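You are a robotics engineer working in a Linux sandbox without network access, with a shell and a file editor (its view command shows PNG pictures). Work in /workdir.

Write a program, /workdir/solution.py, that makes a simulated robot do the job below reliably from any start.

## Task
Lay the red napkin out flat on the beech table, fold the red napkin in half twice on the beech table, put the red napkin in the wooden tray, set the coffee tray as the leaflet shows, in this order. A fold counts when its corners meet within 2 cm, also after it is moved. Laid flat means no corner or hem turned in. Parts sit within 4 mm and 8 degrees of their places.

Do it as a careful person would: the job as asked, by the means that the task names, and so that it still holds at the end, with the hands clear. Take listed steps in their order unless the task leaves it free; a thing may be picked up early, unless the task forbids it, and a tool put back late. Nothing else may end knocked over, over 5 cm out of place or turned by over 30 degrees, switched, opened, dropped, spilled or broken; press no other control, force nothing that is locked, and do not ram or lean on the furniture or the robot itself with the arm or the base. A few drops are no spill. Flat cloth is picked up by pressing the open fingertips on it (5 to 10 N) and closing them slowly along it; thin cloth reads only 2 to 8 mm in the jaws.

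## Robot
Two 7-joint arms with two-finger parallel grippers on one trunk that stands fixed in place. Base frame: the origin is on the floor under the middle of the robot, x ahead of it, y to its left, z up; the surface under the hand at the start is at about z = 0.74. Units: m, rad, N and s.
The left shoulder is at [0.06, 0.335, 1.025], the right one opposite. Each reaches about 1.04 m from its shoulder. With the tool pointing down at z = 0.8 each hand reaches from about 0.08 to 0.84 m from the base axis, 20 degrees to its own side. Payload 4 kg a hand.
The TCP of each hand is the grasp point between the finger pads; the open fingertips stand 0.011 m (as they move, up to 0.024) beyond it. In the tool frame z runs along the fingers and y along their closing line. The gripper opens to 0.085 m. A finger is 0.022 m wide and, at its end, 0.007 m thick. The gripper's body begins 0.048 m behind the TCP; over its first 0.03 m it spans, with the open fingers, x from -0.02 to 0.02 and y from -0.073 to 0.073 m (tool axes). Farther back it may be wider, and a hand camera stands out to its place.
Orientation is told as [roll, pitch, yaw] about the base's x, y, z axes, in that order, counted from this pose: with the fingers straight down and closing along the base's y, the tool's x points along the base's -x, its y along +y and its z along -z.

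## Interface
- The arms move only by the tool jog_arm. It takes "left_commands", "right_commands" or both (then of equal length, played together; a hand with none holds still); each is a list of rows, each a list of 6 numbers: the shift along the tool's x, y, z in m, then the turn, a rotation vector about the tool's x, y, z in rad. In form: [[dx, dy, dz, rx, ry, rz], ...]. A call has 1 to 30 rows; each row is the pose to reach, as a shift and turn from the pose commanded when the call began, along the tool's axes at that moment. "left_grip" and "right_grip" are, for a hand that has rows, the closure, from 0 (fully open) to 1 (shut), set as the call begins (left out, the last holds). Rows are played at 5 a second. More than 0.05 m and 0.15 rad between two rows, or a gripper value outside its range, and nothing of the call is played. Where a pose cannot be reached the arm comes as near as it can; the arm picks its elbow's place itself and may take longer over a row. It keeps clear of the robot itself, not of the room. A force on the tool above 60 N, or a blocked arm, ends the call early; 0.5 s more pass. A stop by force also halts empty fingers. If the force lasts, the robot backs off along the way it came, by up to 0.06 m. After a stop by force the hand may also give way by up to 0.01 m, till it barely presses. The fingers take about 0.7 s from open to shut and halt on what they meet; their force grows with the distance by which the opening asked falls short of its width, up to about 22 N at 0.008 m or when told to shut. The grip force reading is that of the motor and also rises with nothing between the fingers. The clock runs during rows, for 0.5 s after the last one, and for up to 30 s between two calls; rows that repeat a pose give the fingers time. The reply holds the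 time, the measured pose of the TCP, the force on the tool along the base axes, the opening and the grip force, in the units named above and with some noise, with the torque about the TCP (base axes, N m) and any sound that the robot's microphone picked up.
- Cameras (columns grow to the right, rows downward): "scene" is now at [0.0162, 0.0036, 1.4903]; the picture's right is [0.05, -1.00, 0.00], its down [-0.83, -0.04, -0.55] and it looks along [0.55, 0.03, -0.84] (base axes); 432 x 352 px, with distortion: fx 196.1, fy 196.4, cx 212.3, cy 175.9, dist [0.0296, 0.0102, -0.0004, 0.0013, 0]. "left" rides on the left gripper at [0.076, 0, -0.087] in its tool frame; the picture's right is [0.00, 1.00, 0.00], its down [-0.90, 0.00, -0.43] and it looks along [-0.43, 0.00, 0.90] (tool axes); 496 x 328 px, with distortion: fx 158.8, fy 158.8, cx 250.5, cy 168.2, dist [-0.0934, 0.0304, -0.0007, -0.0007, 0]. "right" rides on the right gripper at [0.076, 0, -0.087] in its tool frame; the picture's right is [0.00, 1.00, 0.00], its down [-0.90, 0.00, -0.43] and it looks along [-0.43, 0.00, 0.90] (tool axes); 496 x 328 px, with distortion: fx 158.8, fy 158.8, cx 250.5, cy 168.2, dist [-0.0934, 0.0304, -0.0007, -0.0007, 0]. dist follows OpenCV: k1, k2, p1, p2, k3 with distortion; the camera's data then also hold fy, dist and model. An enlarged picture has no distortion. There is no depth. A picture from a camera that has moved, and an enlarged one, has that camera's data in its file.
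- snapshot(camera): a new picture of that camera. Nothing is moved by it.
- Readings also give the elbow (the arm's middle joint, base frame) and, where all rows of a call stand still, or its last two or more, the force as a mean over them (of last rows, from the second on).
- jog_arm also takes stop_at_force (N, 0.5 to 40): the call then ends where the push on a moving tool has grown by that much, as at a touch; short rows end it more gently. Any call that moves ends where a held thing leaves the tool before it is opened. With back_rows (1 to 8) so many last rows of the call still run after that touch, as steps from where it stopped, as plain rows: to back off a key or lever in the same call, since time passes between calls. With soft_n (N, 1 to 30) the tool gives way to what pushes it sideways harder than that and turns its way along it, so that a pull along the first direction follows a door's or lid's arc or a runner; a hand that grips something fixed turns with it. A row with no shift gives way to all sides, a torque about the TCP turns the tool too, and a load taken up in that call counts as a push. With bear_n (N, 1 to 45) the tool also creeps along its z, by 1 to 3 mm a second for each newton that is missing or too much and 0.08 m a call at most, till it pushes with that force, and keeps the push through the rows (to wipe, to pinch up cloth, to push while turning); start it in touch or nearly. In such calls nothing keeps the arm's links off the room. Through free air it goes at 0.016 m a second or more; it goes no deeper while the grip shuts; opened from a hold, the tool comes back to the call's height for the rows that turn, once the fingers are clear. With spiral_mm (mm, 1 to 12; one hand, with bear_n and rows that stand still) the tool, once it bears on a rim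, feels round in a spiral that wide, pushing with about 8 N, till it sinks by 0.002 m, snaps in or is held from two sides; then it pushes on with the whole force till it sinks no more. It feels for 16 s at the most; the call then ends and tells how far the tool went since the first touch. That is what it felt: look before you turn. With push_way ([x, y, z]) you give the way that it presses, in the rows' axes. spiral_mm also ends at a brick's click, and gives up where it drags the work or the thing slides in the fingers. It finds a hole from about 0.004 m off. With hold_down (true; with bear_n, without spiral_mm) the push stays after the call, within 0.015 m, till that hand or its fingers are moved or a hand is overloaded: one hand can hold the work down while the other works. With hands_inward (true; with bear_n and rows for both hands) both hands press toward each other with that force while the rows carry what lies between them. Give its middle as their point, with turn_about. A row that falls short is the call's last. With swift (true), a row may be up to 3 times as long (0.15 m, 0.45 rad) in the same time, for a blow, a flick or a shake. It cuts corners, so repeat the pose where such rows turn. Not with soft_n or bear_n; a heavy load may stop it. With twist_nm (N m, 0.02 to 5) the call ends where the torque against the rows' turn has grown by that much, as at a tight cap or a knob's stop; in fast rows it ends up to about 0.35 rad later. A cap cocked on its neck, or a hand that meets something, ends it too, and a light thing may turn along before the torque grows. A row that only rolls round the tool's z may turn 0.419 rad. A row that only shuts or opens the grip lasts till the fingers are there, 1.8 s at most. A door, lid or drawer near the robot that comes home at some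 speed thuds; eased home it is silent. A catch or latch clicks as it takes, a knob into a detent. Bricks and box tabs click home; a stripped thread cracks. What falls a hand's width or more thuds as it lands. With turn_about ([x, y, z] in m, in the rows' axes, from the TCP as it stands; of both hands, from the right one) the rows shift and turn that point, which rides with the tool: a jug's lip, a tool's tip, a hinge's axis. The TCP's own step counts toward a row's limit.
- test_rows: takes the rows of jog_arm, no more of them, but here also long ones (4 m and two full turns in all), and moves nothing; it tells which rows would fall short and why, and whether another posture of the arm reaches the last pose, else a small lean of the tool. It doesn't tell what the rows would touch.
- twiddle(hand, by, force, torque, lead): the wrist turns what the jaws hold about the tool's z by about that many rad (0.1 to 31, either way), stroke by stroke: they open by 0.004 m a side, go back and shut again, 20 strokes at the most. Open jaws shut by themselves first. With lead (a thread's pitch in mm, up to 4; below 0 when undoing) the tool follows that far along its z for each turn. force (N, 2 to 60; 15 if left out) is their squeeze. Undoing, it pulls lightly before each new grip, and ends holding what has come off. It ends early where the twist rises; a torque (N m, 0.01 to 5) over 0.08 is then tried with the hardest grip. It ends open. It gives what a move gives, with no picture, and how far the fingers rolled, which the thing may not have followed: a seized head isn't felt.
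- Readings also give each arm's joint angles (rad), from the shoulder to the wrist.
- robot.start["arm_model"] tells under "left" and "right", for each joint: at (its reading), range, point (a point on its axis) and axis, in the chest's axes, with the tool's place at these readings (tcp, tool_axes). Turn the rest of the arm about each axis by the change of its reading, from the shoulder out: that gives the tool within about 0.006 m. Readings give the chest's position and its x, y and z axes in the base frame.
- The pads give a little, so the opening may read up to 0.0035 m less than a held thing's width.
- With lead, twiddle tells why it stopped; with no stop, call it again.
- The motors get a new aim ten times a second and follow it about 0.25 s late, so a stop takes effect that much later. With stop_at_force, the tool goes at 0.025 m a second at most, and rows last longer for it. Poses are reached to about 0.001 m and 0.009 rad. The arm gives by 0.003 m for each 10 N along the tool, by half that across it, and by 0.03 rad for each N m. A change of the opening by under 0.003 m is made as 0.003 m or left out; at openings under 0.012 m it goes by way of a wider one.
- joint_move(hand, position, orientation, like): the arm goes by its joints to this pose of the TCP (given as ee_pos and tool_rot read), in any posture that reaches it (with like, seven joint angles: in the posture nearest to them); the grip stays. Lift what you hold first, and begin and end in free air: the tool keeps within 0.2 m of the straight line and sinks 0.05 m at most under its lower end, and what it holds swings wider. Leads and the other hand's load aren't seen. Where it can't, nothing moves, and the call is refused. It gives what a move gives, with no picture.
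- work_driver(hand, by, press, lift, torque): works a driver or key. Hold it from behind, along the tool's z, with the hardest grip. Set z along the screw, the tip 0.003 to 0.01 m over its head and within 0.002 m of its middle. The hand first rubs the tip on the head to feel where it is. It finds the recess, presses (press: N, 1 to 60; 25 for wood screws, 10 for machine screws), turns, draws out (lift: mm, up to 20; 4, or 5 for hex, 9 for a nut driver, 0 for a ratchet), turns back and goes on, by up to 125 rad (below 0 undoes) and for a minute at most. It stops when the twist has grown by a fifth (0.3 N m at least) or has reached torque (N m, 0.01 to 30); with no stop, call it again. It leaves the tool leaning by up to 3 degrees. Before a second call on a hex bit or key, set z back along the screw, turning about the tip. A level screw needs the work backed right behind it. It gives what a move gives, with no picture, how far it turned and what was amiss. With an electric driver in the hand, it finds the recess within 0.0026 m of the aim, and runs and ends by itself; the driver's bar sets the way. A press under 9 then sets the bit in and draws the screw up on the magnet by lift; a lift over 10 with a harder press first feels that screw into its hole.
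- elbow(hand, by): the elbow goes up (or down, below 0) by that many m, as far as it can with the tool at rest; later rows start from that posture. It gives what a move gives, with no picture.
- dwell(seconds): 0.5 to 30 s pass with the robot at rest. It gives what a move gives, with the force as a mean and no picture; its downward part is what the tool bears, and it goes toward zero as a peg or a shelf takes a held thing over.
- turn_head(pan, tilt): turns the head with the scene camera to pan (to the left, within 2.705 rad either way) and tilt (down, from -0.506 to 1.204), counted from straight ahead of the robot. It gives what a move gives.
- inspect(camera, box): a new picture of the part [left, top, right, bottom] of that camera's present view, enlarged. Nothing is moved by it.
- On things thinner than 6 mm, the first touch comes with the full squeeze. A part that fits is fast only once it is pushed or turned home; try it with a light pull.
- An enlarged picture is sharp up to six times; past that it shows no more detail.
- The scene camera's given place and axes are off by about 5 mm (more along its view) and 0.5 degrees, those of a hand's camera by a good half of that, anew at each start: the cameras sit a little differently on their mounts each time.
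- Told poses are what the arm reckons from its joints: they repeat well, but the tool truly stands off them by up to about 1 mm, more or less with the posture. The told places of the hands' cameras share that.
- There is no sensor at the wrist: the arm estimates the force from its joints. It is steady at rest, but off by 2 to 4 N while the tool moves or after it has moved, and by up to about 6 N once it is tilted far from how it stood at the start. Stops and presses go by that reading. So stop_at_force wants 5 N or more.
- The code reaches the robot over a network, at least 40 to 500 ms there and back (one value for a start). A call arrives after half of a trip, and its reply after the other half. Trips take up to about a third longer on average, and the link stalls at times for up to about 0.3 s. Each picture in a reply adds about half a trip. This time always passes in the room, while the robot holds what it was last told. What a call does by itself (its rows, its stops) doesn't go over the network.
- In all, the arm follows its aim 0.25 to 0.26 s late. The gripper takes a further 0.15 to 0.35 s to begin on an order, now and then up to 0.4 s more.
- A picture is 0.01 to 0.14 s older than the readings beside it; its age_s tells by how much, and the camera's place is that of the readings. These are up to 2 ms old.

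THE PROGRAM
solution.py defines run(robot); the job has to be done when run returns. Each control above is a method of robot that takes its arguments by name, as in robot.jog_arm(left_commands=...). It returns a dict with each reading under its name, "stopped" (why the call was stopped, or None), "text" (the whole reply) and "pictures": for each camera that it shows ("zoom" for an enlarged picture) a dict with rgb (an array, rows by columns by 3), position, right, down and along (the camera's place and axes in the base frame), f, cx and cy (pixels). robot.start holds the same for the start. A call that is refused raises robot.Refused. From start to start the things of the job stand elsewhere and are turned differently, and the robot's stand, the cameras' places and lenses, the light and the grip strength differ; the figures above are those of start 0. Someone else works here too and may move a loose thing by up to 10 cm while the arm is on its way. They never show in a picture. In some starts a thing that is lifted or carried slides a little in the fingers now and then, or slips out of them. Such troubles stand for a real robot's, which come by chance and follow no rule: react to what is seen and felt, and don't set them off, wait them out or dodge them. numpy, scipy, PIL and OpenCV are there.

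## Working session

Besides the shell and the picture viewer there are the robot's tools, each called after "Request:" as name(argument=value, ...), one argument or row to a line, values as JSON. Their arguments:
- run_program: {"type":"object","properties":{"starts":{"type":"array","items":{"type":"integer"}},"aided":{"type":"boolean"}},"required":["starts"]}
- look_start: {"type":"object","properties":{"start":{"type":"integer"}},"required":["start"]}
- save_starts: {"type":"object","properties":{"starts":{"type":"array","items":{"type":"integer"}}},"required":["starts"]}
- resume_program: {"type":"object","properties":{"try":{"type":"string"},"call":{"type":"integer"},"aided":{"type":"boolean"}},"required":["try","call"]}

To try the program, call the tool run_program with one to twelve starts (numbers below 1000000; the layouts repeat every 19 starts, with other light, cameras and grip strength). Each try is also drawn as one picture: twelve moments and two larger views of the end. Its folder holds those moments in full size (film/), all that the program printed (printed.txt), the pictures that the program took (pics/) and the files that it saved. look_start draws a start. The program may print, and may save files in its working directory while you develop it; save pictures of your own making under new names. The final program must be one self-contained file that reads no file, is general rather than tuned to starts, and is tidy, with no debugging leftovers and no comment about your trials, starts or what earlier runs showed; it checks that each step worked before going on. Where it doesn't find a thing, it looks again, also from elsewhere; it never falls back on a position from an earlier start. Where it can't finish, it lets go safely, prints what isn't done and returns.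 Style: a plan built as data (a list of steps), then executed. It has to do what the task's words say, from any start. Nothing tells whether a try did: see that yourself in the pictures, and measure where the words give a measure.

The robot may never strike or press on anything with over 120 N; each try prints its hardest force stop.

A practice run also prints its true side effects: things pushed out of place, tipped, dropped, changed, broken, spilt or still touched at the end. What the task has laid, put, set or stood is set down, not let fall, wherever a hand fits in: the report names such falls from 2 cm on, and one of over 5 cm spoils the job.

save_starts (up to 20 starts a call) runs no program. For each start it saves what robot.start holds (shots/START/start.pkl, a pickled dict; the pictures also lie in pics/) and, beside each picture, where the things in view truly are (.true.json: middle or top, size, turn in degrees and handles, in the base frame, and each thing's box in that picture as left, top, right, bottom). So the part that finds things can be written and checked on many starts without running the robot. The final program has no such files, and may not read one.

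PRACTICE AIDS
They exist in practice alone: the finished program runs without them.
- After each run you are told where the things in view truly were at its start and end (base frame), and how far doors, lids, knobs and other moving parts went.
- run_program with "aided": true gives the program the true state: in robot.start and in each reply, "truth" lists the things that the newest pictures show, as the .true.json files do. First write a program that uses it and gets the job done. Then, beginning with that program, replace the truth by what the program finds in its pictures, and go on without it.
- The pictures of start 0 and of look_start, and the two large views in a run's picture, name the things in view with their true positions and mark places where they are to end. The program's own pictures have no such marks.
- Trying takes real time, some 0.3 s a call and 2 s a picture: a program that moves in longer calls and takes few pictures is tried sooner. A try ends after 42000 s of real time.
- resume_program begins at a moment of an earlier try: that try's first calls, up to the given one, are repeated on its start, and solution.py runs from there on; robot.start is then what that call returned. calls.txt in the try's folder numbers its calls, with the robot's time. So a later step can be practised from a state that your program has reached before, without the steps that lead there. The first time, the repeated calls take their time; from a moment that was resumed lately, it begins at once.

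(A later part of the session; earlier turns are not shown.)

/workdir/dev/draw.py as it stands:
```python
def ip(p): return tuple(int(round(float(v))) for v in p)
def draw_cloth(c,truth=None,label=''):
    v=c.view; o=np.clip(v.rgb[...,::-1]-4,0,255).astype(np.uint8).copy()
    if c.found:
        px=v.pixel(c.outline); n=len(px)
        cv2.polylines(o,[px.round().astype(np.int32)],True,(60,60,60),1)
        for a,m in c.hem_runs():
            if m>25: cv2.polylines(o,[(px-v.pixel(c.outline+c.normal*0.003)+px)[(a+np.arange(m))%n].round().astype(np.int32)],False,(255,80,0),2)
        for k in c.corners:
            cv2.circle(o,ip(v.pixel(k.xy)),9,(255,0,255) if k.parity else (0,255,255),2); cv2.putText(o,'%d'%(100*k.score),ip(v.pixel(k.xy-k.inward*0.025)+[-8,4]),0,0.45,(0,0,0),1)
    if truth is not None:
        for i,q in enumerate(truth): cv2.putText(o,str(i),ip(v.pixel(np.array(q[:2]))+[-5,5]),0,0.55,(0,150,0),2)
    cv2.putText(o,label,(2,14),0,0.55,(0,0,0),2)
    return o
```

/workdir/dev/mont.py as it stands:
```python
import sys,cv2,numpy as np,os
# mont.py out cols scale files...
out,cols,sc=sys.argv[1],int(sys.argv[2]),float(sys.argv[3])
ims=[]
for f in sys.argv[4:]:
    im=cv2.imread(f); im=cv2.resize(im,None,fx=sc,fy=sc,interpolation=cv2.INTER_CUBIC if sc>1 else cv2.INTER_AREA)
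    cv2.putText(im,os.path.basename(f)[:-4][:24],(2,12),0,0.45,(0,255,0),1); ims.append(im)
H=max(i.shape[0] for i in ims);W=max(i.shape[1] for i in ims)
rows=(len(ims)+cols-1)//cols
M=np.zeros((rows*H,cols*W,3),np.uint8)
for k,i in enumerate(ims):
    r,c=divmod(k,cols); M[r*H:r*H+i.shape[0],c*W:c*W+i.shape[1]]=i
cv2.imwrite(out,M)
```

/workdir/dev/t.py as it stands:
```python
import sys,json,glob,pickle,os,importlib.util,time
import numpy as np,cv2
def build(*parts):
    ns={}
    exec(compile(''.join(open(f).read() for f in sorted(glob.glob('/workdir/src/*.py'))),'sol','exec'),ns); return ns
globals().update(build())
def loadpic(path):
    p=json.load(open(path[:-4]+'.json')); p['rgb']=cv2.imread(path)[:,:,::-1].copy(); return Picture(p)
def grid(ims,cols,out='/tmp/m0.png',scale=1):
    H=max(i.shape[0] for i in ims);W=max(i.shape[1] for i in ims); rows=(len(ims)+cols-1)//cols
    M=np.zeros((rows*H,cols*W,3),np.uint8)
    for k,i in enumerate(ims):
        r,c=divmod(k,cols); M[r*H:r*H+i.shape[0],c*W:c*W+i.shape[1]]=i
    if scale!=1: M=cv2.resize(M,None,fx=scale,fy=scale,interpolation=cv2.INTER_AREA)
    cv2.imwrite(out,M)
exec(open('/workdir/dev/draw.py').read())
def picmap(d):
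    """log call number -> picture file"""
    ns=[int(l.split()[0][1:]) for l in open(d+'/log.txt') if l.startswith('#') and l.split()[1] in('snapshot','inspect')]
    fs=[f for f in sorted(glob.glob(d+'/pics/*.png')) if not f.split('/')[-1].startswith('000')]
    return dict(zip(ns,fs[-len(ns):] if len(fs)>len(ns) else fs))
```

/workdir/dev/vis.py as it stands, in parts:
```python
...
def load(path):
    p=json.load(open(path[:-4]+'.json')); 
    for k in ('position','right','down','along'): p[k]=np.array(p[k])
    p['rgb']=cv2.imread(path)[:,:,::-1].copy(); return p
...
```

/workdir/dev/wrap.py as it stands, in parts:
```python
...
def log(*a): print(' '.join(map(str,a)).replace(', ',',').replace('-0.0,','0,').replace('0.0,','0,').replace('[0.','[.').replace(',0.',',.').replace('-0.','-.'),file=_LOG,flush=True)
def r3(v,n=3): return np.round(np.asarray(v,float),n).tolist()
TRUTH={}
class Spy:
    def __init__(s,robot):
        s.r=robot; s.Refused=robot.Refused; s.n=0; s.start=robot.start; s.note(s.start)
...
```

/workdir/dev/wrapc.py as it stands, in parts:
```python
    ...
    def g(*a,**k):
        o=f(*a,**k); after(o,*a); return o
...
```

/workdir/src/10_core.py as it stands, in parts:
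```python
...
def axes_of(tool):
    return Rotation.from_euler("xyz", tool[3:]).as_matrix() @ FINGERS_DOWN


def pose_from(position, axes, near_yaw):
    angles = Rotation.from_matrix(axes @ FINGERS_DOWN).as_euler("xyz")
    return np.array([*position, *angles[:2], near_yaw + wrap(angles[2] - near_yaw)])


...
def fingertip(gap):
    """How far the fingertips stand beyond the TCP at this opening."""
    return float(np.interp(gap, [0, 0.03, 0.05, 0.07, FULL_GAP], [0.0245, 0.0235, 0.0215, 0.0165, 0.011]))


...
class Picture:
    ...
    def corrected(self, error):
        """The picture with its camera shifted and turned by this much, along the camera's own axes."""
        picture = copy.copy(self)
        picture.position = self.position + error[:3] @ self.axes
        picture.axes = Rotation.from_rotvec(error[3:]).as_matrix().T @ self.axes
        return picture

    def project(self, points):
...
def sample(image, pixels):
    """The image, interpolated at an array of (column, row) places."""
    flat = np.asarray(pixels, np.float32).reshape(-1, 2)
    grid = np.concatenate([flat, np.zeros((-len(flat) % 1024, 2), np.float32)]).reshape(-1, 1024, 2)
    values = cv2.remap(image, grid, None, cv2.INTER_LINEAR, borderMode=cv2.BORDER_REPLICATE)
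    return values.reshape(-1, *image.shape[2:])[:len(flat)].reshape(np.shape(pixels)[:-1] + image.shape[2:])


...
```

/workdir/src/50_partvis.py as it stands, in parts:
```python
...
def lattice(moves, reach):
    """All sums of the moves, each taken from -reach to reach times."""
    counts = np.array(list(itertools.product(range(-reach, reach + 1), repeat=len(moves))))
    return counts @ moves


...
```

```bash
cd /workdir; cat dev/tops.py dev/cyc.py dev/show.sh; ls runs | tr '\n' ' '; ls runs/005_start11
```

```text
import sys,cv2,numpy as np,glob,os,re
# tops.py run scale tags  starts
run,sc=sys.argv[1],float(sys.argv[2]); tags=sys.argv[3].split(','); starts=sys.argv[4].split(',') if len(sys.argv)>4 else [d.split('start')[1] for d in sorted(glob.glob(f'runs/{run}_start*'))]
S=int(320*sc);Hh=int(266*sc)
M=np.zeros((len(starts)*Hh,len(tags)*S,3),np.uint8)
for r,s in enumerate(starts):
    for c,t in enumerate(tags):
        f=f'runs/{run}_start{s}/top_{t}.png'
        if t.startswith('z'):
            z=sorted(glob.glob(f'runs/{run}_start{s}/pics/*_zoom.png')); k=int(t[1:]); f=z[k] if k<len(z) else ''
        if not os.path.exists(f): continue
        im=cv2.imread(f); k=min(S/im.shape[1],Hh/im.shape[0]); im=cv2.resize(im,None,fx=k,fy=k,interpolation=cv2.INTER_AREA)[:Hh,:S]
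        cv2.putText(im,f'{s}:{t}',(2,12),0,0.45,(0,255,0),1)
        M[r*Hh:r*Hh+im.shape[0],c*S:c*S+im.shape[1]]=im
cv2.imwrite('/tmp/m0.png',M)
import sys,re,glob
run=sys.argv[1]
for s in sys.argv[2].split(','):
    print('==',s); out=''
    for l in open(f'runs/{run}_start{s}/log.txt'):
        if l.startswith('LOOK'):
            if out: print(out)
            out='%s c%s op %s '%(l.split()[1],l.split()[3],l.split('TRUE')[1].split()[0]); on=False
        elif l.startswith('TAKE'): out+=' '.join(re.findall(r"\('(\w+)'",l))
        elif l.startswith('TOOK'): out+=' NONE' if 'None' in l else ''
        elif l.startswith('#') and 'jog' in l and out:
            g=[round(1000*float(x),1) for x in re.findall(r'gap ([-\d.]+)',l)]
            F=re.findall(r'F\[(.*?)\]',l); P=[eval(x) for x in re.findall(r'[LR] (\[.*?\])',l)]
            st=re.search(r' t [\d.]+ (.*?) ?[LR] \[',l).group(1).strip()[:28]
            if "_grip': 1.0" in l: on=True; out+=' |close %s'%g
            elif on and "_grip': 0." in l: on=False
            elif on and 'bear_n' not in l:
                sp=round(sum((a-b)**2 for a,b in zip(*P))**.5,3) if len(P)==2 else ''
                out+=' |%s%s %s%s'%('STR ' if 'stop_at' in l else '',sp,g,(' !'+st) if st else '')+(' Fy%s'%[int(eval(f)[1]) for f in F] if 'stop_at' in l else '')
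        elif l.startswith('     [') and 'reach' in l: out+=' [reach:%s]'%l[l.index('reach'):][:60]
    print(out)
#!/bin/bash
cd /workdir/runs/$1; date; grep -v "snapshot\|inspect\|START\|END" log.txt | sed 's/ q\[[^]]*\]//g' | cut -c1-${2:-200}; python3 ../../dev/mont.py /tmp/m0.png 4 0.8 $(ls top_E*.png top_C*.png 2>/dev/null | sort -r -t_ -k2.1,2.1 -s)
002_start0 003_start0 003_start11 003_start2 003_start6 004_start0 004_start10 004_start12 004_start14 004_start2 004_start3 004_start4 004_start5 004_start7 004_start9 005_start0 005_start1 005_start10 005_start11 005_start13 005_start16 005_start17 005_start2 005_start3 005_start5 005_start8 005_start9 006_start11 007_start0 007_start1 007_start10 007_start11 007_start15 007_start16 007_start18 007_start2 007_start3 007_start5 007_start8 007_start9 008_start11 009_start11 010_start11 011_start11 012_start11 013_start11 014_start11 015_start100 015_start102 015_start103 015_start104 015_start105 015_start106 015_start109 015_start111 015_start95 015_start97 015_start98 015_start99 calls.txt
film
film.png
log.txt
pics
printed.txt
solution.py
top_01.png
top_02.png
top_03.png
top_04.png
top_05.png
top_06.png
```

```bash
cd /workdir; python3 dev/tops.py 005 0.95 01,02,03,04,05,06 0,1,2,3,5,8; cp /tmp/m0.png /tmp/m1.png; python3 dev/tops.py 005 0.95 01,02,03,04,05,06 9,10,11,13,16,17; python3 dev/cyc.py 005 0,1,2,3,5,8,9,10,11,13,16,17 | cut -c1-260
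```

```text
== 0
01 c17 op 0.21 fold fold NONE
02 c22 op 0.21 fold fold NONE
03 c27 op 0.21 fold fold NONE
04 c32 op 0.21 fold fold NONE
05 c37 op 0.21 fold fold NONE
06 c42 op 0.21 
== 1
01 c17 op 0.25 corner fold NONE
02 c22 op 0.25 corner fold NONE
03 c27 op 0.25 corner fold NONE
04 c32 op 0.25 corner fold NONE
05 c37 op 0.25 corner fold NONE
06 c42 op 0.25 
== 2

== 3
01 c17 op 0.2 fold fold NONE
02 c22 op 0.2 fold fold NONE
03 c27 op 0.2 fold fold NONE
04 c32 op 0.2 fold fold NONE
05 c37 op 0.2 fold fold NONE
06 c42 op 0.2 
== 5
01 c18 op 0.24 fold fold |close [1.6, 3.6] |0.201 [0.0, 2.0] |STR 0.361 [0.0, 2.0] Fy[-1, 1] |0.362 [0.0, 2.0]
02 c32 op 0.38 fold corner [reach:reach, approached as far as the arm can: row 5 (row 5: joint] NONE
03 c37 op 0.38 fold corner [reach:reach, approached as far as the arm can: row 5 (row 5: joint] NONE
04 c42 op 0.38 fold corner [reach:reach, approached as far as the arm can: row 5 (row 5: joint] |close [3.6, 2.4] |0.222 [1.6, 2.0] |STR 0.26 [1.6, 2.4] !stopped in row 1 (right hand Fy[-1, 0] |0.246 [1.6, 2.0]
05 c56 op 0.65 corner corner |close [2.0, 2.0] |0.235 [2.0, 0.0] |0.247 [2.0, 0.0]
06 c69 op 0.34 
== 8
01 c18 op 0.18 fold fold NONE
02 c23 op 0.18 fold fold NONE
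03 c28 op 0.18 fold fold NONE
04 c33 op 0.18 fold fold NONE
05 c38 op 0.18 fold fold NONE
06 c43 op 0.18 
== 9
01 c17 op 0.22 fold corner |close [2.9, 0.6] |0.18 [2.6, 0.3] |STR 0.361 [2.6, 0.3] Fy[-1, 1] |0.363 [2.6, 0.3]
02 c32 op 0.26 fold corner |close [3.2, 1.6] |0.18 [2.9, 1.6] |STR 0.273 [2.6, 1.6] !stopped in row 2 (left hand) Fy[0, 1] |0.257 [2.6, 1.6]
03 c46 op 0.56 corner corner |close [2.6, 1.6] |0.225 [1.9, 0.0] |STR 0.246 [1.9, 0.0] Fy[-1, 2] |0.245 [1.9, 0.0]
04 c60 op 0.37 fold fold [reach:reach, approached as far as the arm can: row 5 (row 5: joint] |close [1.6, 3.5] |0.295 [1.6, 3.2] |STR 0.358 [1.6, 3.2] Fy[-4, 4] |0.361 [1.6, 3.2]
05 c75 op 0.37 fold fold |close [1.9, 3.2] |0.344 [1.9, 2.9] |STR 0.362 [1.9, 2.9] Fy[-2, 2] |0.362 [1.9, 2.9] [reach:reach, approached as far as the arm can: row 2 (row 2: the a] |0.359 [1.9, 2.9]
06 c92 op 0.39 
== 10
01 c18 op 0.22 fold fold [reach:reach, approached as far as the arm can: row 5 (row 5: the a] |close [10.0, 1.6] |0.17 [8.8, 1.6] |STR 0.21 [8.1, 1.6] !stopped in row 1 (right hand Fy[-4, 2] |0.199 [3.2, 1.6]
02 c32 op 0.6 corner corner |close [2.0, 0.0] |0.197 [2.0, 0.0] !stopped in row 3 (right hand |0.199 [2.0, 0.0] |STR 0.247 [2.0, 0.0] Fy[-1, 0] |0.247 [2.0, 0.0]
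03 c47 op 0.42 fold fold |close [2.3, 2.0] |0.314 [2.3, 1.6] |STR 0.38 [2.3, 1.6] Fy[-4, 3] |0.378 [2.3, 1.6]
04 c61 op 0.41 fold fold NONE
05 c68 op 0.41 fold fold NONE
06 c75 op 0.41 
== 11
01 c17 op 0.18 fold fold |close [6.8, 2.2] |0.151 [0.0, 2.2] !stopped in row 8 (left hand) |0.156 [0.0, 2.2] |STR 0.357 [0.0, 2.2] Fy[0, 1] |0.365 [0.0, 2.2]
02 c32 op 0.3 corner fold |close [1.1, 2.9] |0.169 [0.0, 1.4] |STR 0.36 [0.0, 1.4] Fy[0, 2] |0.361 [0.0, 1.4]
03 c46 op 0.25 corner fold |close [2.5, 2.2] |0.138 [1.4, 2.2] |STR 0.163 [1.4, 2.2] !stopped in row 1 (left hand) Fy[-4, 2] |0.151 [1.4, 2.2]
04 c60 op 0.57 corner hem |close [2.2, 1.4] |0.142 [2.2, 1.4] |0.15 [2.2, 1.4]
05 c73 op 0.77 corner corner |close [1.1, 2.2] |0.229 [1.1, 2.2] |STR 0.245 [1.1, 2.2] Fy[-2, 2] |0.249 [0.0, 2.2]
06 c87 op 0.94 
== 13
01 c17 op 0.24 corner fold |close [0.0, 1.6] |0.196 [0.0, 1.6] |STR 0.361 [0.0, 1.6] Fy[-1, 2] |0.36 [0.0, 1.6]
02 c31 op 0.3 fold corner [reach:reach, approached as far as the arm can: row 6 (row 6: joint] NONE
03 c36 op 0.3 fold corner [reach:reach, approached as far as the arm can: row 6 (row 6: joint] NONE
04 c41 op 0.3 corner fold NONE
05 c46 op 0.3 corner fold NONE
06 c51 op 0.3 
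== 16
01 c18 op 0.25 fold fold |close [1.9, 1.2] |0.201 [1.9, 0.8] |STR 0.361 [1.9, 0.8] Fy[-1, 2] |0.362 [1.9, 0.8]
02 c32 op 0.47 corner fold [reach:reach, approached as far as the arm can: row 6 (row 6: joint] |close [1.6, 2.4] |0.296 [0.0, 2.4] |STR 0.359 [0.0, 2.4] Fy[-1, 2] |0.361 [0.0, 2.4]
03 c46 op 0.31 fold fold |close [0.0, 2.4] |0.239 [0.0, 2.4] |STR 0.361 [0.0, 2.4] Fy[-1, 2] |0.361 [0.0, 2.4]
04 c60 op 0.36 fold fold |close [0.4, 1.9] |0.219 [0.4, 1.9] |STR 0.36 [0.4, 1.9] Fy[0, 1] |0.359 [0.4, 1.9]
05 c74 op 0.3 fold fold |close [1.6, 1.9] |0.217 [0.0, 1.9] |STR 0.362 [0.0, 1.9] Fy[-1, 1] |0.361 [0.0, 1.9]
06 c88 op 0.36 
== 17
01 c17 op 0.26 fold fold |close [0.0, 1.9] |0.213 [0.0, 1.9] !stopped in row 3 (left hand) |0.215 [0.0, 1.9] |STR 0.361 [0.0, 1.9] Fy[0, 0] |0.361 [0.0, 1.9]
02 c32 op 0.37 fold corner [reach:reach, approached as far as the arm can: row 5 (row 5: joint] |close [2.2, 1.1] |0.234 [2.2, 0.7] |STR 0.294 [2.2, 0.7] !stopped in row 2 (right hand Fy[-2, 3] |0.284 [2.2, 0.0] !stopped in row 20 (right han |0.28 [2.2, 0.0]
03 c47 op 0.39 corner fold |close [1.9, 9.6] |0.23 [1.9, 9.6] |STR 0.253 [1.9, 9.6] !stopped in row 1 (right hand Fy[-2, 2] |0.241 [1.9, 9.6]
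04 c61 op 0.73 hem corner |close [2.2, 1.9] |0.169 [2.2, 1.9] |0.179 [2.2, 1.9]
05 c74 op 0.8 corner corner |close [1.9, 0.7] |0.231 [1.9, 0.4] |STR 0.248 [1.9, 0.4] Fy[0, 1] |0.247 [1.9, 0.4]
06 c88 op 0.5 
```

View /tmp/m1.png

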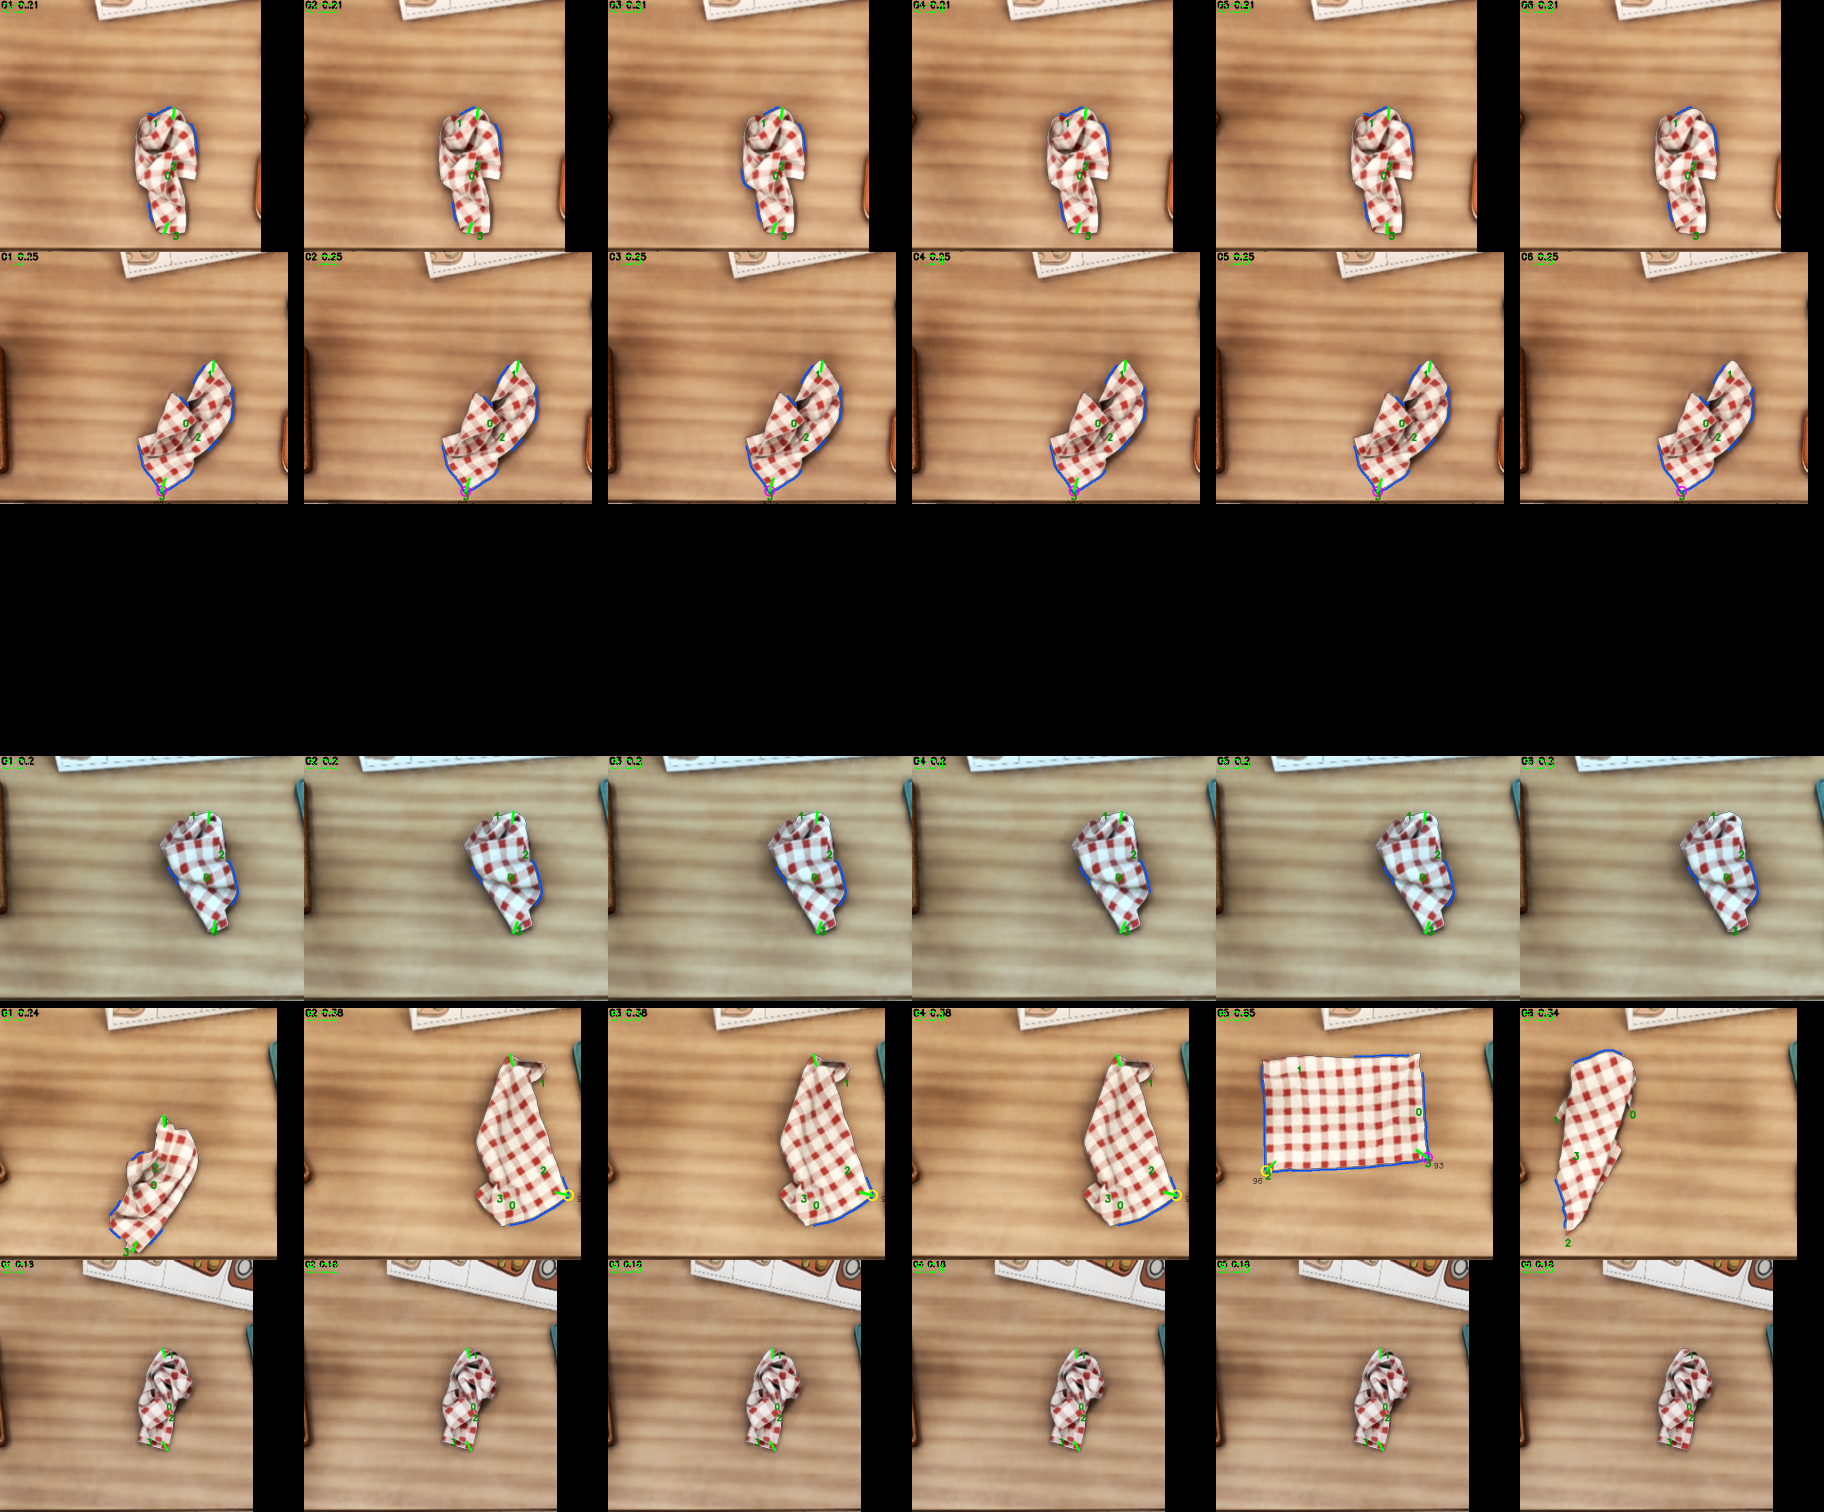

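View /tmp/m0.png

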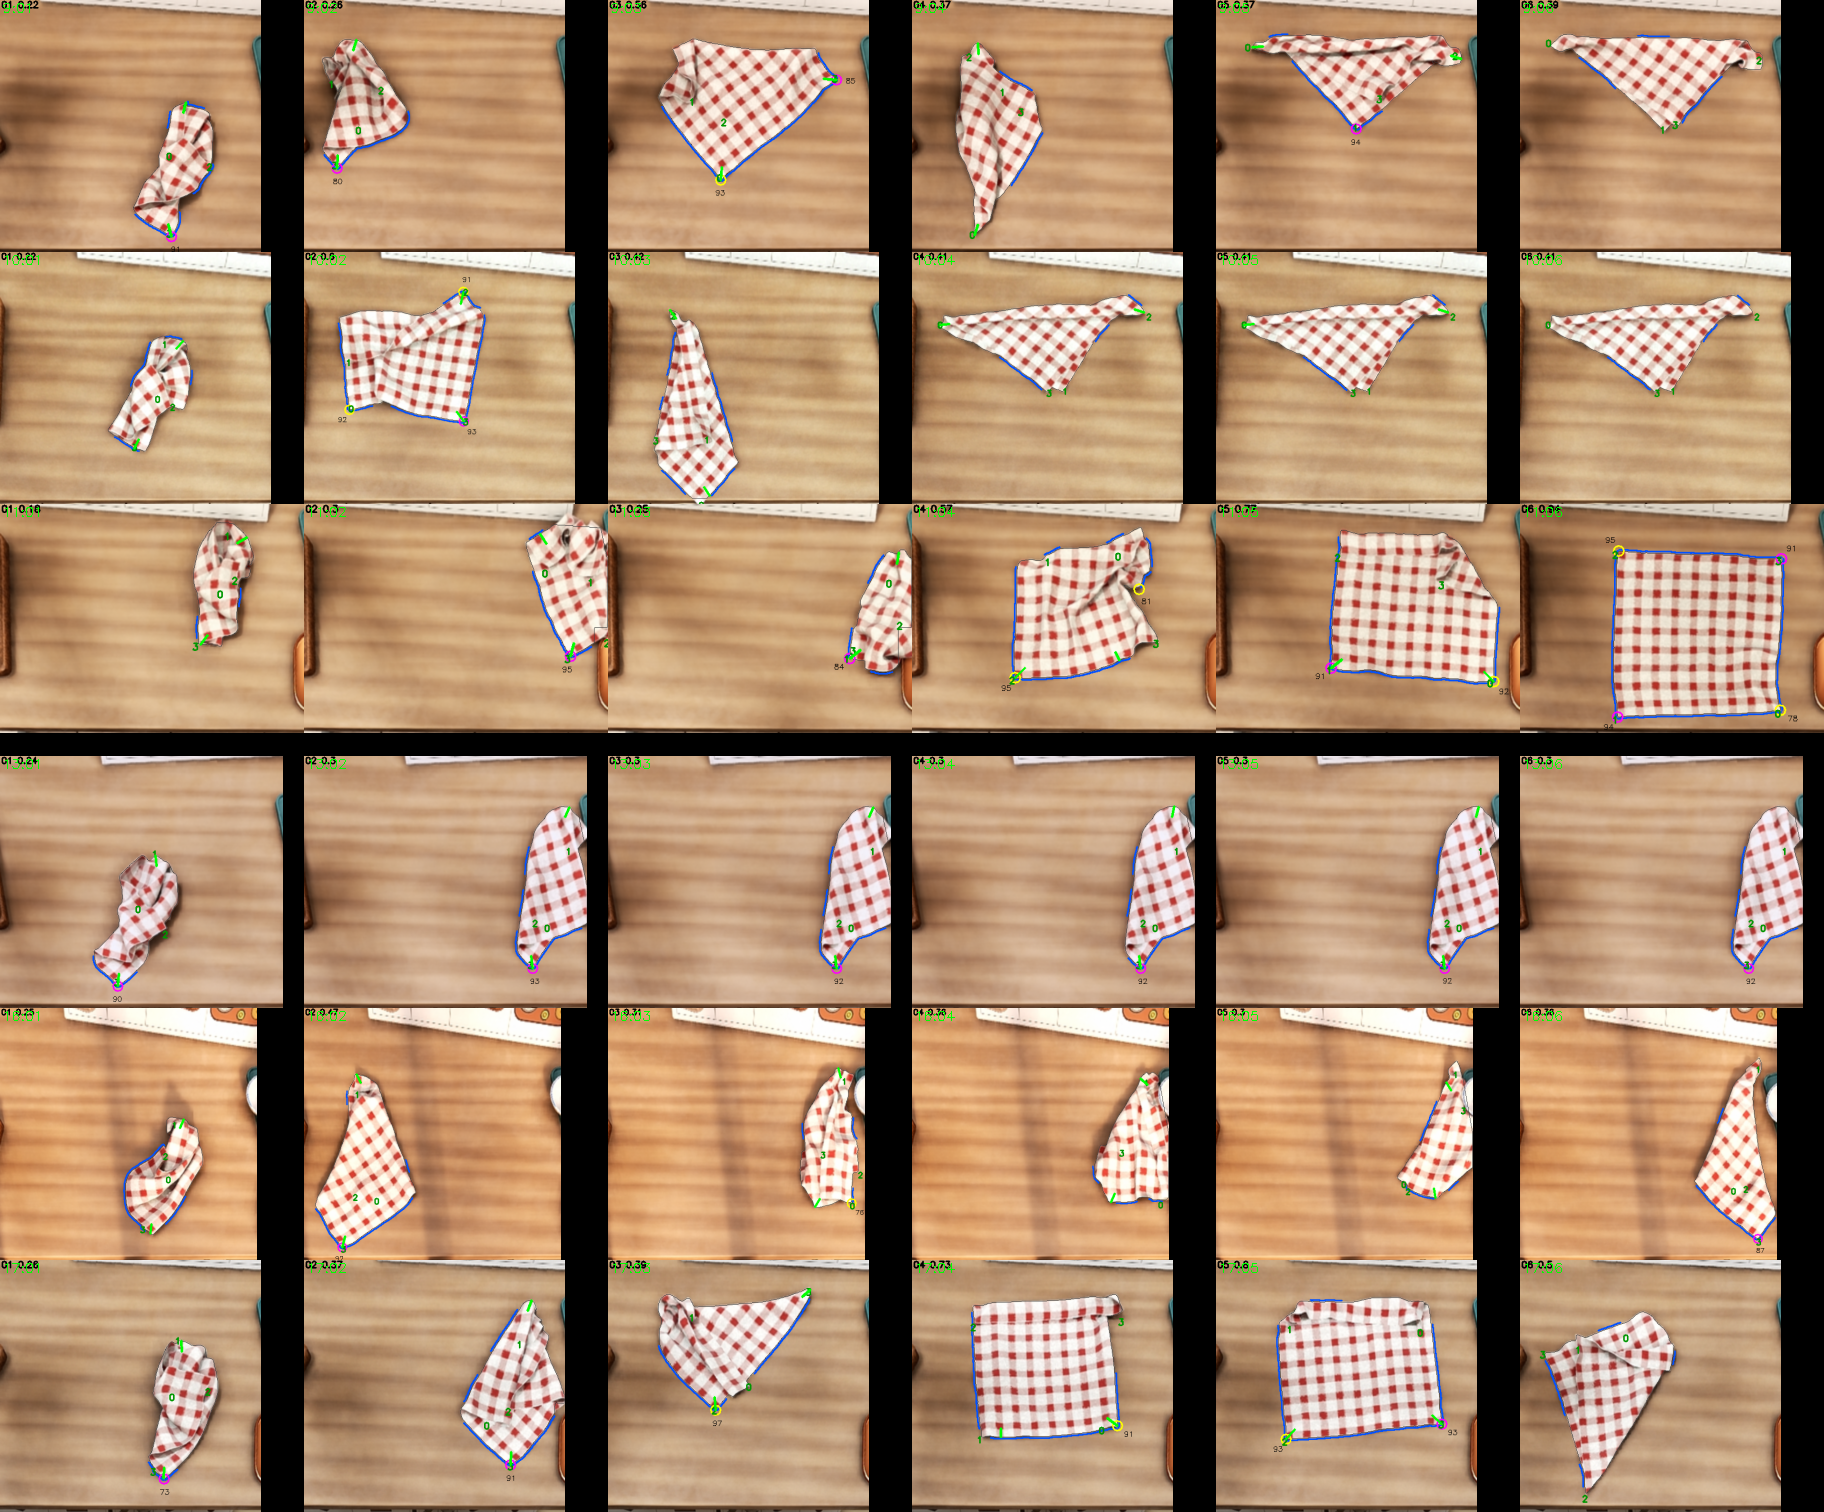

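```bash
cd /workdir; python3 - <<'E'
import cv2,numpy as np
ims=[cv2.imread(f'shots/{s}/pics/000_{h}.png') for s,h in ((0,'left'),(3,'right'),(9,'left'),(16,'right'))]
M=np.vstack([np.hstack(ims[:2]),np.hstack(ims[2:])]); cv2.imwrite('/tmp/m0.png',cv2.resize(M,None,fx=1.5,fy=1.5,interpolation=cv2.INTER_CUBIC))
E
ls shots/0 shots/0/pics; ls runs/015_start100/pics | head -20
```

```text
shots/0:
pics
start.pkl

shots/0/pics:
000_left.json
000_left.png
000_left.true.json
000_right.json
000_right.png
000_right.true.json
000_scene.json
000_scene.png
000_scene.true.json
000_left.json
000_left.png
000_right.json
000_right.png
000_scene.json
000_scene.png
005_scene.json
005_scene.png
007_left.json
007_left.png
011_right.json
011_right.png
012_zoom.json
012_zoom.png
015_right.json
015_right.png
016_zoom.json
016_zoom.png
019_right.json
019_right.png
```

View /tmp/m0.png

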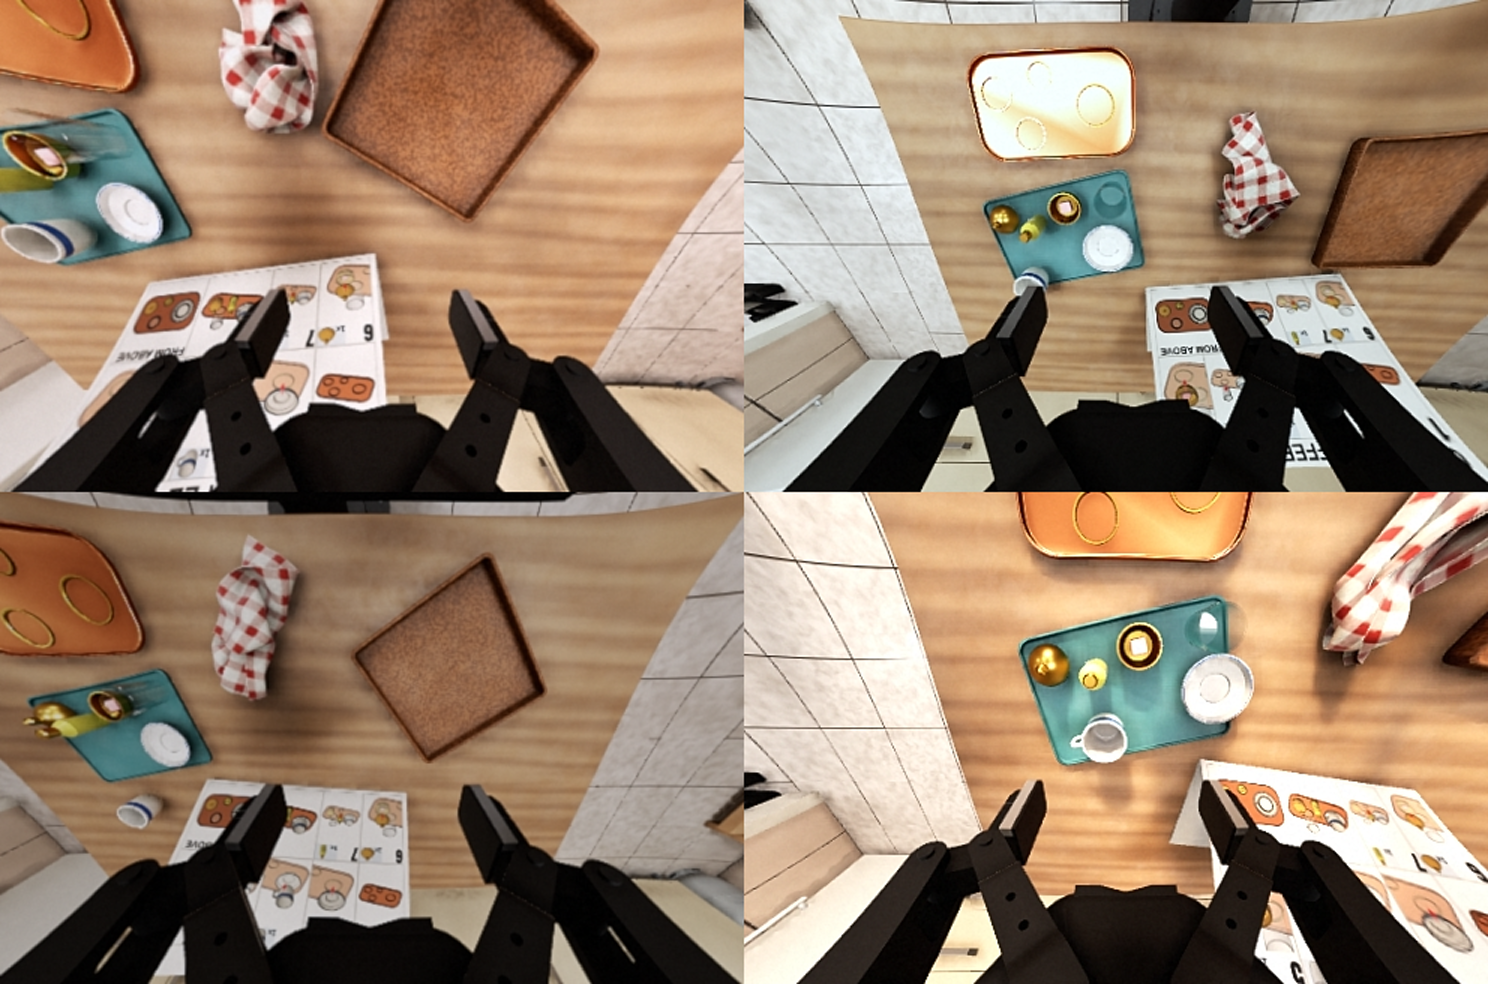

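```bash
cd /workdir; cat > dev/fg.py <<'E'
exec(open('/workdir/dev/t.py').read())
import re
def finger_fit(P,tool,gap,tip=None,x0=0.011,dy=0.0):
    tip=fingertip(gap) if tip is None else tip
    red=np.log(cv2.GaussianBlur(P.rgb[...,0].astype(np.float32),(0,0),0.6)+40)
    ins,out=[],[]
    for s in (1,-1):
        y=s*(gap/2+dy)
        for pts,n in ((np.linspace((x0,y+s*0.001,tip),(x0,y+s*0.005,tip),6),(0,0,1)),
                      (np.linspace((-x0,y,tip-0.022),(-x0,y,tip-0.004),6),(0,-s,0))):
            ins.append(pts-0.0008*np.array(n)); out.append(pts+0.0008*np.array(n))
    A=axes_of(tool); ins,out=(tool[:3]+np.concatenate(p)@A.T for p in (ins,out))
    e=np.zeros(3)
    for step,r in ((0.001,12),(0.00025,4)):
        E=e+lattice(np.eye(3)*step,r); sh=(E@P.axes)[:,None]
        sc=(sample(red,P.project(out-sh))-sample(red,P.project(ins-sh))).mean(axis=1); e=E[sc.argmax()]
    return e,sc.max()
if __name__=='__main__':
  R=[]
  for d in sorted(glob.glob('runs/015_start*')):
    L=open(d+'/log.txt').read().split('\n'); g=[l for l in L if l.startswith('GAUGE')]
    if not g: continue
    err=np.array(eval(g[0].split()[1]))/1000
    pm=picmap(d); res=[]
    for i,l in enumerate(L):
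        if l.startswith('#') and 'snapshot right' in l and len(res)<3:
            prev=[m for m in L[:i] if ' R [' in m][-1]; m=re.search(r' R (\[.*?\]) (\[.*?\]).*gap ([\d.]+)',prev)
            P=loadpic(pm[int(l.split()[0][1:])])
            # tool from nominal camera mount
            ang=np.arctan2(0.43,0.90); j=json.load(open(pm[int(l.split()[0][1:])][:-4]+'.json'))
            tool=np.array(eval(m[1])+eval(m[2])); 
            e,sc=finger_fit(P,tool,0.085); 
            T=tool[:3]+0.13*axes_of(tool)[:,2]
            def off(er):
                Q=P.corrected(er); return (Q.project(T)-P.project(T))/159*0.23*1000
            res.append((r3:=np.round(1000*e,1),round(sc,2),np.round(off(np.r_[e,0,0,0])-off(err),1))); R.append(np.r_[1000*(e-err[:3]),res[-1][2],off(err)])
    print(d[-3:],np.round(1000*err,1),*res[:2])
  R=np.array(R); print(R.mean(0).round(2),R.std(0).round(2))
E
python3 dev/fg.py
```

```text
100 [ 0.   0.6  3.6 -1.5 -2.5  1.3] (array([-0.8, -1.2,  7.5]), np.float32(0.63), array([0.2, 1.8])) (array([-2. ,  0.2,  9.3]), np.float32(0.52), array([1.5, 0.1]))
102 [ 1.4  2.2  5.5 -0.7  1.2 -2.8] (array([1.8, 1. , 9. ]), np.float32(0.55), array([-0.2,  1. ])) (array([1.5, 0.5, 8.8]), np.float32(0.35), array([0.1, 1.5]))
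103 [ 0.5 -1.  -0.7  0.1  0.7  0.3] (array([ 0.8, -2.5,  2.8]), np.float32(0.49), array([-0.1,  1.1])) (array([ 0. , -1.8,  3.8]), np.float32(0.48), array([0.7, 0.3]))
104 [ 0.8  0.1  3.9  0.4  0.4 -0.9] (array([ 0.2, -1.8,  7.5]), np.float32(0.65), array([0.6, 1.4])) (array([ 0., -1.,  8.]), np.float32(0.52), array([0.9, 0.6]))
105 [ 2.   3.3  1.8 -3.1  1.5  0.7] (array([1.8, 2.8, 6.5]), np.float32(0.58), array([0.6, 0.7])) (array([-1. ,  1.8, -0.5]), np.float32(0.55), array([3.4, 2.5]))
106 [ 1.9  1.  -1.9  0.1  0.  -0.2] (array([ 1. , -1. ,  5.2]), np.float32(0.51), array([0.8, 1.2])) (array([1.8, 0.5, 1.2]), np.float32(0.39), array([0.1, 0.1]))
109 [-1.   2.8  1.4 -0.2 -1.9 -0.9] (array([-0.8,  1.5,  5.5]), np.float32(0.7), array([-0.7,  0.9])) (array([-1.8,  1. ,  4.8]), np.float32(0.52), array([0.3, 1.5]))
t95 [ 1.9 -2.3  0.   1.   2.9 -5.2] (array([2.3, 0.2, 0. ]), np.float32(0.56), array([ 0.2, -2.8])) (array([11.2, 12.2, 13. ]), np.float32(0.49), array([ -9.5, -17. ]))
t97 [ 1.2 -3.5 -1.8  3.2  1.5  0.1] (array([ 1.5, -4. ,  1.8]), np.float32(0.53), array([ 0. , -0.6])) (array([ 0.8, -4. ,  3.3]), np.float32(0.53), array([ 0.8, -0.7]))
t98 [-1.7 -0.8  1.6 -1.4 -3.2  1.5] (array([-1.2, -0.8,  4.5]), np.float32(0.71), array([-1.1, -0. ])) (array([-4.8, -3. , -8. ]), np.float32(0.62), array([2.2, 3.4]))
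t99 [ 2.4  0.5  0.7 -0.2  3.4 -0.2] (array([2.8, 0.8, 4.5]), np.float32(0.58), array([ 0.4, -0.6])) (array([3. , 0.5, 4.5]), np.float32(0.49), array([ 0.1, -0.4]))
[ 0.05 -0.57  4.13 -0.02  0.17 -0.93 -0.47] [1.9  2.89 3.85 1.92 3.24 1.67 2.42]
```

```bash
cd /workdir; cat > dev/fg.py <<'E'
exec(open('/workdir/dev/t.py').read())
import re
def finger_fit(P,tool,half,tip,x0=0.011):
    red=np.log(cv2.GaussianBlur(P.rgb[...,0].astype(np.float32),(0,0),0.6)+40)
    ins,out=[],[]
    for s in (1,-1):
        y=s*half
        for pts,n in ((np.linspace((x0,y+s*0.001,tip),(x0,y+s*0.005,tip),6),(0,0,1)),
                      (np.linspace((-x0,y,tip-0.022),(-x0,y,tip-0.004),6),(0,-s,0))):
            ins.append(pts-0.0008*np.array(n)); out.append(pts+0.0008*np.array(n))
    A=axes_of(tool); ins,out=(tool[:3]+np.concatenate(p)@A.T for p in (ins,out))
    e=np.zeros(3)
    for step,r in ((0.001,12),(0.00025,4)):
        E=e+lattice(np.eye(3)*step,r); sh=(E@P.axes)[:,None]
        dark=sample(red,P.project(ins-sh))
        sc=((sample(red,P.project(out-sh))-dark).clip(0,None)**0.5).mean(axis=1); e=E[sc.argmax()]
    return e,sc.max()
S=[]
for d in sorted(glob.glob('runs/015_start*')):
    L=open(d+'/log.txt').read().split('\n'); g=[l for l in L if l.startswith('GAUGE')]
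    if not g: continue
    err=np.array(eval(g[0].split()[1]))/1000
    pm=picmap(d); k=0
    for i,l in enumerate(L):
        if l.startswith('#') and 'snapshot right' in l and k<3:
            k+=1; prev=[m for m in L[:i] if ' R [' in m][-1]; m=re.search(r' R (\[.*?\]) (\[.*?\]).*gap ([\d.]+)',prev)
            P=loadpic(pm[int(l.split()[0][1:])]); 
            # tool frame from the nominal mount
            c,s_=np.cos(0.4445),np.sin(0.4445); M=np.array([[0,1,0],[-c,0,-s_],[-s_,0,c]]); A=(M.T@P.axes).T
            t0=np.array(eval(m[1])+eval(m[2])); tool=pose_from(P.position-A@[0.076,0,-0.087],A,0)
            S.append((d[-3:],P,tool,err,np.round(1000*(tool[:3]-t0[:3])@A,1),np.round(tool[3:5]-t0[3:5],3)))
print([ (s[4],s[5]) for s in S[:7]])
for half,tip in ((0.0425,0.011),(0.0412,0.011),(0.0412,0.0115)):
    R=[]
    for n,P,tool,err,*_ in S:
        e,sc=finger_fit(P,tool,half,tip); T=tool[:3]+0.13*axes_of(tool)[:,2]
        off=lambda er:(P.corrected(er).project(T)-P.project(T))/159*0.23*1000
        R.append(np.r_[1000*(e-err[:3]),off(np.r_[e,0,0,0])-off(err),sc])
    R=np.array(R); print(half,tip,np.median(R,0).round(2),np.percentile(np.abs(R-np.median(R,0)),[50,80,100],axis=0).round(1).tolist())
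print(np.c_[R[:,3:]].round(2).reshape(-1,9))
E
python3 dev/fg.py
```

```text
[(array([-1. ,  0.6,  0.2]), array([-0.004, -0.003])), (array([0.9, 1.3, 0.7]), array([0.002, 0.003])), (array([ 0.1, -0.8,  0.9]), array([ 0.002, -0.002])), (array([0.1, 0.2, 0.7]), array([ 0.   , -0.001])), (array([0.2, 0.4, 0.6]), array([ 0.001, -0.   ])), (array([-0.4,  0. ,  0.6]), array([-0., -0.])), (array([-0.9,  0.1,  0.9]), array([ 0.002, -0.   ]))]
0.0425 0.011 [ 0.   -1.45  4.    0.11  1.14  0.66] [[0.3, 0.4, 0.4, 0.4, 0.3, 0.0], [0.6, 0.7, 1.2, 0.7, 1.0, 0.1], [3.3, 3.0, 12.4, 2.5, 3.2, 0.2]]
0.0412 0.011 [ 0.   -0.6   8.5   0.08 -0.21  0.66] [[0.2, 0.4, 0.6, 0.4, 0.4, 0.0], [0.5, 0.7, 1.0, 0.7, 0.8, 0.1], [4.0, 2.6, 15.4, 3.1, 4.1, 0.2]]
0.0412 0.0115 [ 0.   -0.85  8.8   0.07 -0.01  0.66] [[0.2, 0.3, 0.6, 0.3, 0.3, 0.0], [0.5, 0.6, 1.3, 0.7, 0.9, 0.1], [4.0, 2.6, 15.2, 3.2, 4.1, 0.2]]
[[-0.27 -0.14  0.75 -0.01  0.13  0.63 -0.27 -0.14  0.61]
 [-0.49  0.22  0.59 -0.22  1.01  0.52 -0.49  0.75  0.67]
 [-0.12 -0.29  0.66 -0.12 -0.03  0.62 -0.11 -0.47  0.49]
 [ 0.35  0.3   0.77  0.62  0.65  0.66  0.35  0.28  0.66]
 [ 0.01  0.04  0.72  2.64  2.44  0.72  0.27 -0.03  0.63]
 [ 0.07 -0.27  0.62  0.09  0.41  0.55  0.08  0.01  0.75]
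 [-0.95  0.09  0.79 -0.68 -0.07  0.63 -0.94 -0.01  0.67]
 [ 0.66 -2.57  0.66  0.63 -0.12  0.57  0.63 -0.64  0.67]
 [ 0.5  -1.34  0.7   0.5  -1.13  0.67  0.25 -1.29  0.58]
 [-1.1   0.13  0.81  3.24  4.13  0.66 -1.1   0.13  0.69]
 [ 0.05 -0.16  0.72  0.57  0.08  0.63  0.31 -0.48  0.62]]
```

```bash
cd /workdir; sed -i 's/for half,tip in ((0.0425,0.011),(0.0412,0.011),(0.0412,0.0115))/for half,tip in ((0.0437,0.011),(0.0437,0.014),(0.0437,0.016),(0.0425,0.0145))/' dev/fg.py; python3 dev/fg.py | tail -16
```

```text
[(array([-1. ,  0.6,  0.2]), array([-0.004, -0.003])), (array([0.9, 1.3, 0.7]), array([0.002, 0.003])), (array([ 0.1, -0.8,  0.9]), array([ 0.002, -0.002])), (array([0.1, 0.2, 0.7]), array([ 0.   , -0.001])), (array([0.2, 0.4, 0.6]), array([ 0.001, -0.   ])), (array([-0.4,  0. ,  0.6]), array([-0., -0.])), (array([-0.9,  0.1,  0.9]), array([ 0.002, -0.   ]))]
0.0437 0.011 [ 0.25 -2.    0.15 -0.08  2.14  0.68] [[0.2, 0.4, 0.6, 0.3, 0.4, 0.0], [0.5, 0.7, 1.1, 0.9, 1.0, 0.1], [8.8, 16.0, 14.8, 9.7, 18.6, 0.2]]
0.0437 0.014 [ 0.1  -3.25  2.8   0.03  3.19  0.66] [[0.3, 0.2, 0.5, 0.3, 0.3, 0.0], [0.5, 0.6, 1.2, 0.7, 0.9, 0.1], [3.4, 2.3, 12.4, 2.6, 3.2, 0.2]]
0.0437 0.016 [ 0.1  -4.25  4.4   0.02  3.87  0.66] [[0.3, 0.2, 0.5, 0.3, 0.3, 0.0], [0.5, 0.6, 1.1, 0.7, 0.9, 0.1], [3.6, 2.6, 13.0, 2.7, 3.4, 0.2]]
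0.0425 0.0145 [ 0.05 -2.85  7.25  0.07  2.29  0.66] [[0.3, 0.4, 0.4, 0.4, 0.3, 0.0], [0.5, 0.6, 1.1, 0.7, 0.7, 0.1], [2.3, 2.6, 6.3, 2.6, 2.6, 0.2]]
[[-0.28  2.18  0.77 -0.01  2.36  0.63 -0.28  2.21  0.62]
 [-0.49  2.87  0.63 -0.48  3.22  0.54 -0.49  2.61  0.71]
 [-0.11  2.    0.67  0.15  2.21  0.63 -0.36  1.84  0.5 ]
 [ 0.36  2.9   0.78  0.62  2.56  0.66  0.36  2.87  0.65]
 [ 0.03  2.36  0.73  2.64  4.71  0.71  0.28  2.01  0.63]
 [-0.16  2.29  0.63  0.1   2.62  0.57  0.09  2.29  0.76]
 [-0.95  2.06  0.8  -0.69  2.32  0.64 -0.95  2.35  0.68]
 [ 0.67 -0.34  0.66  0.64  2.12  0.58  0.64  1.58  0.67]
 [ 0.51  0.88  0.7   0.51  1.03  0.67  0.26  0.9   0.58]
 [-1.11  2.36  0.82 -1.1   3.02  0.68 -1.11  2.36  0.7 ]
 [ 0.07  2.04  0.73  0.33  2.33  0.64  0.07  1.78  0.63]]
```

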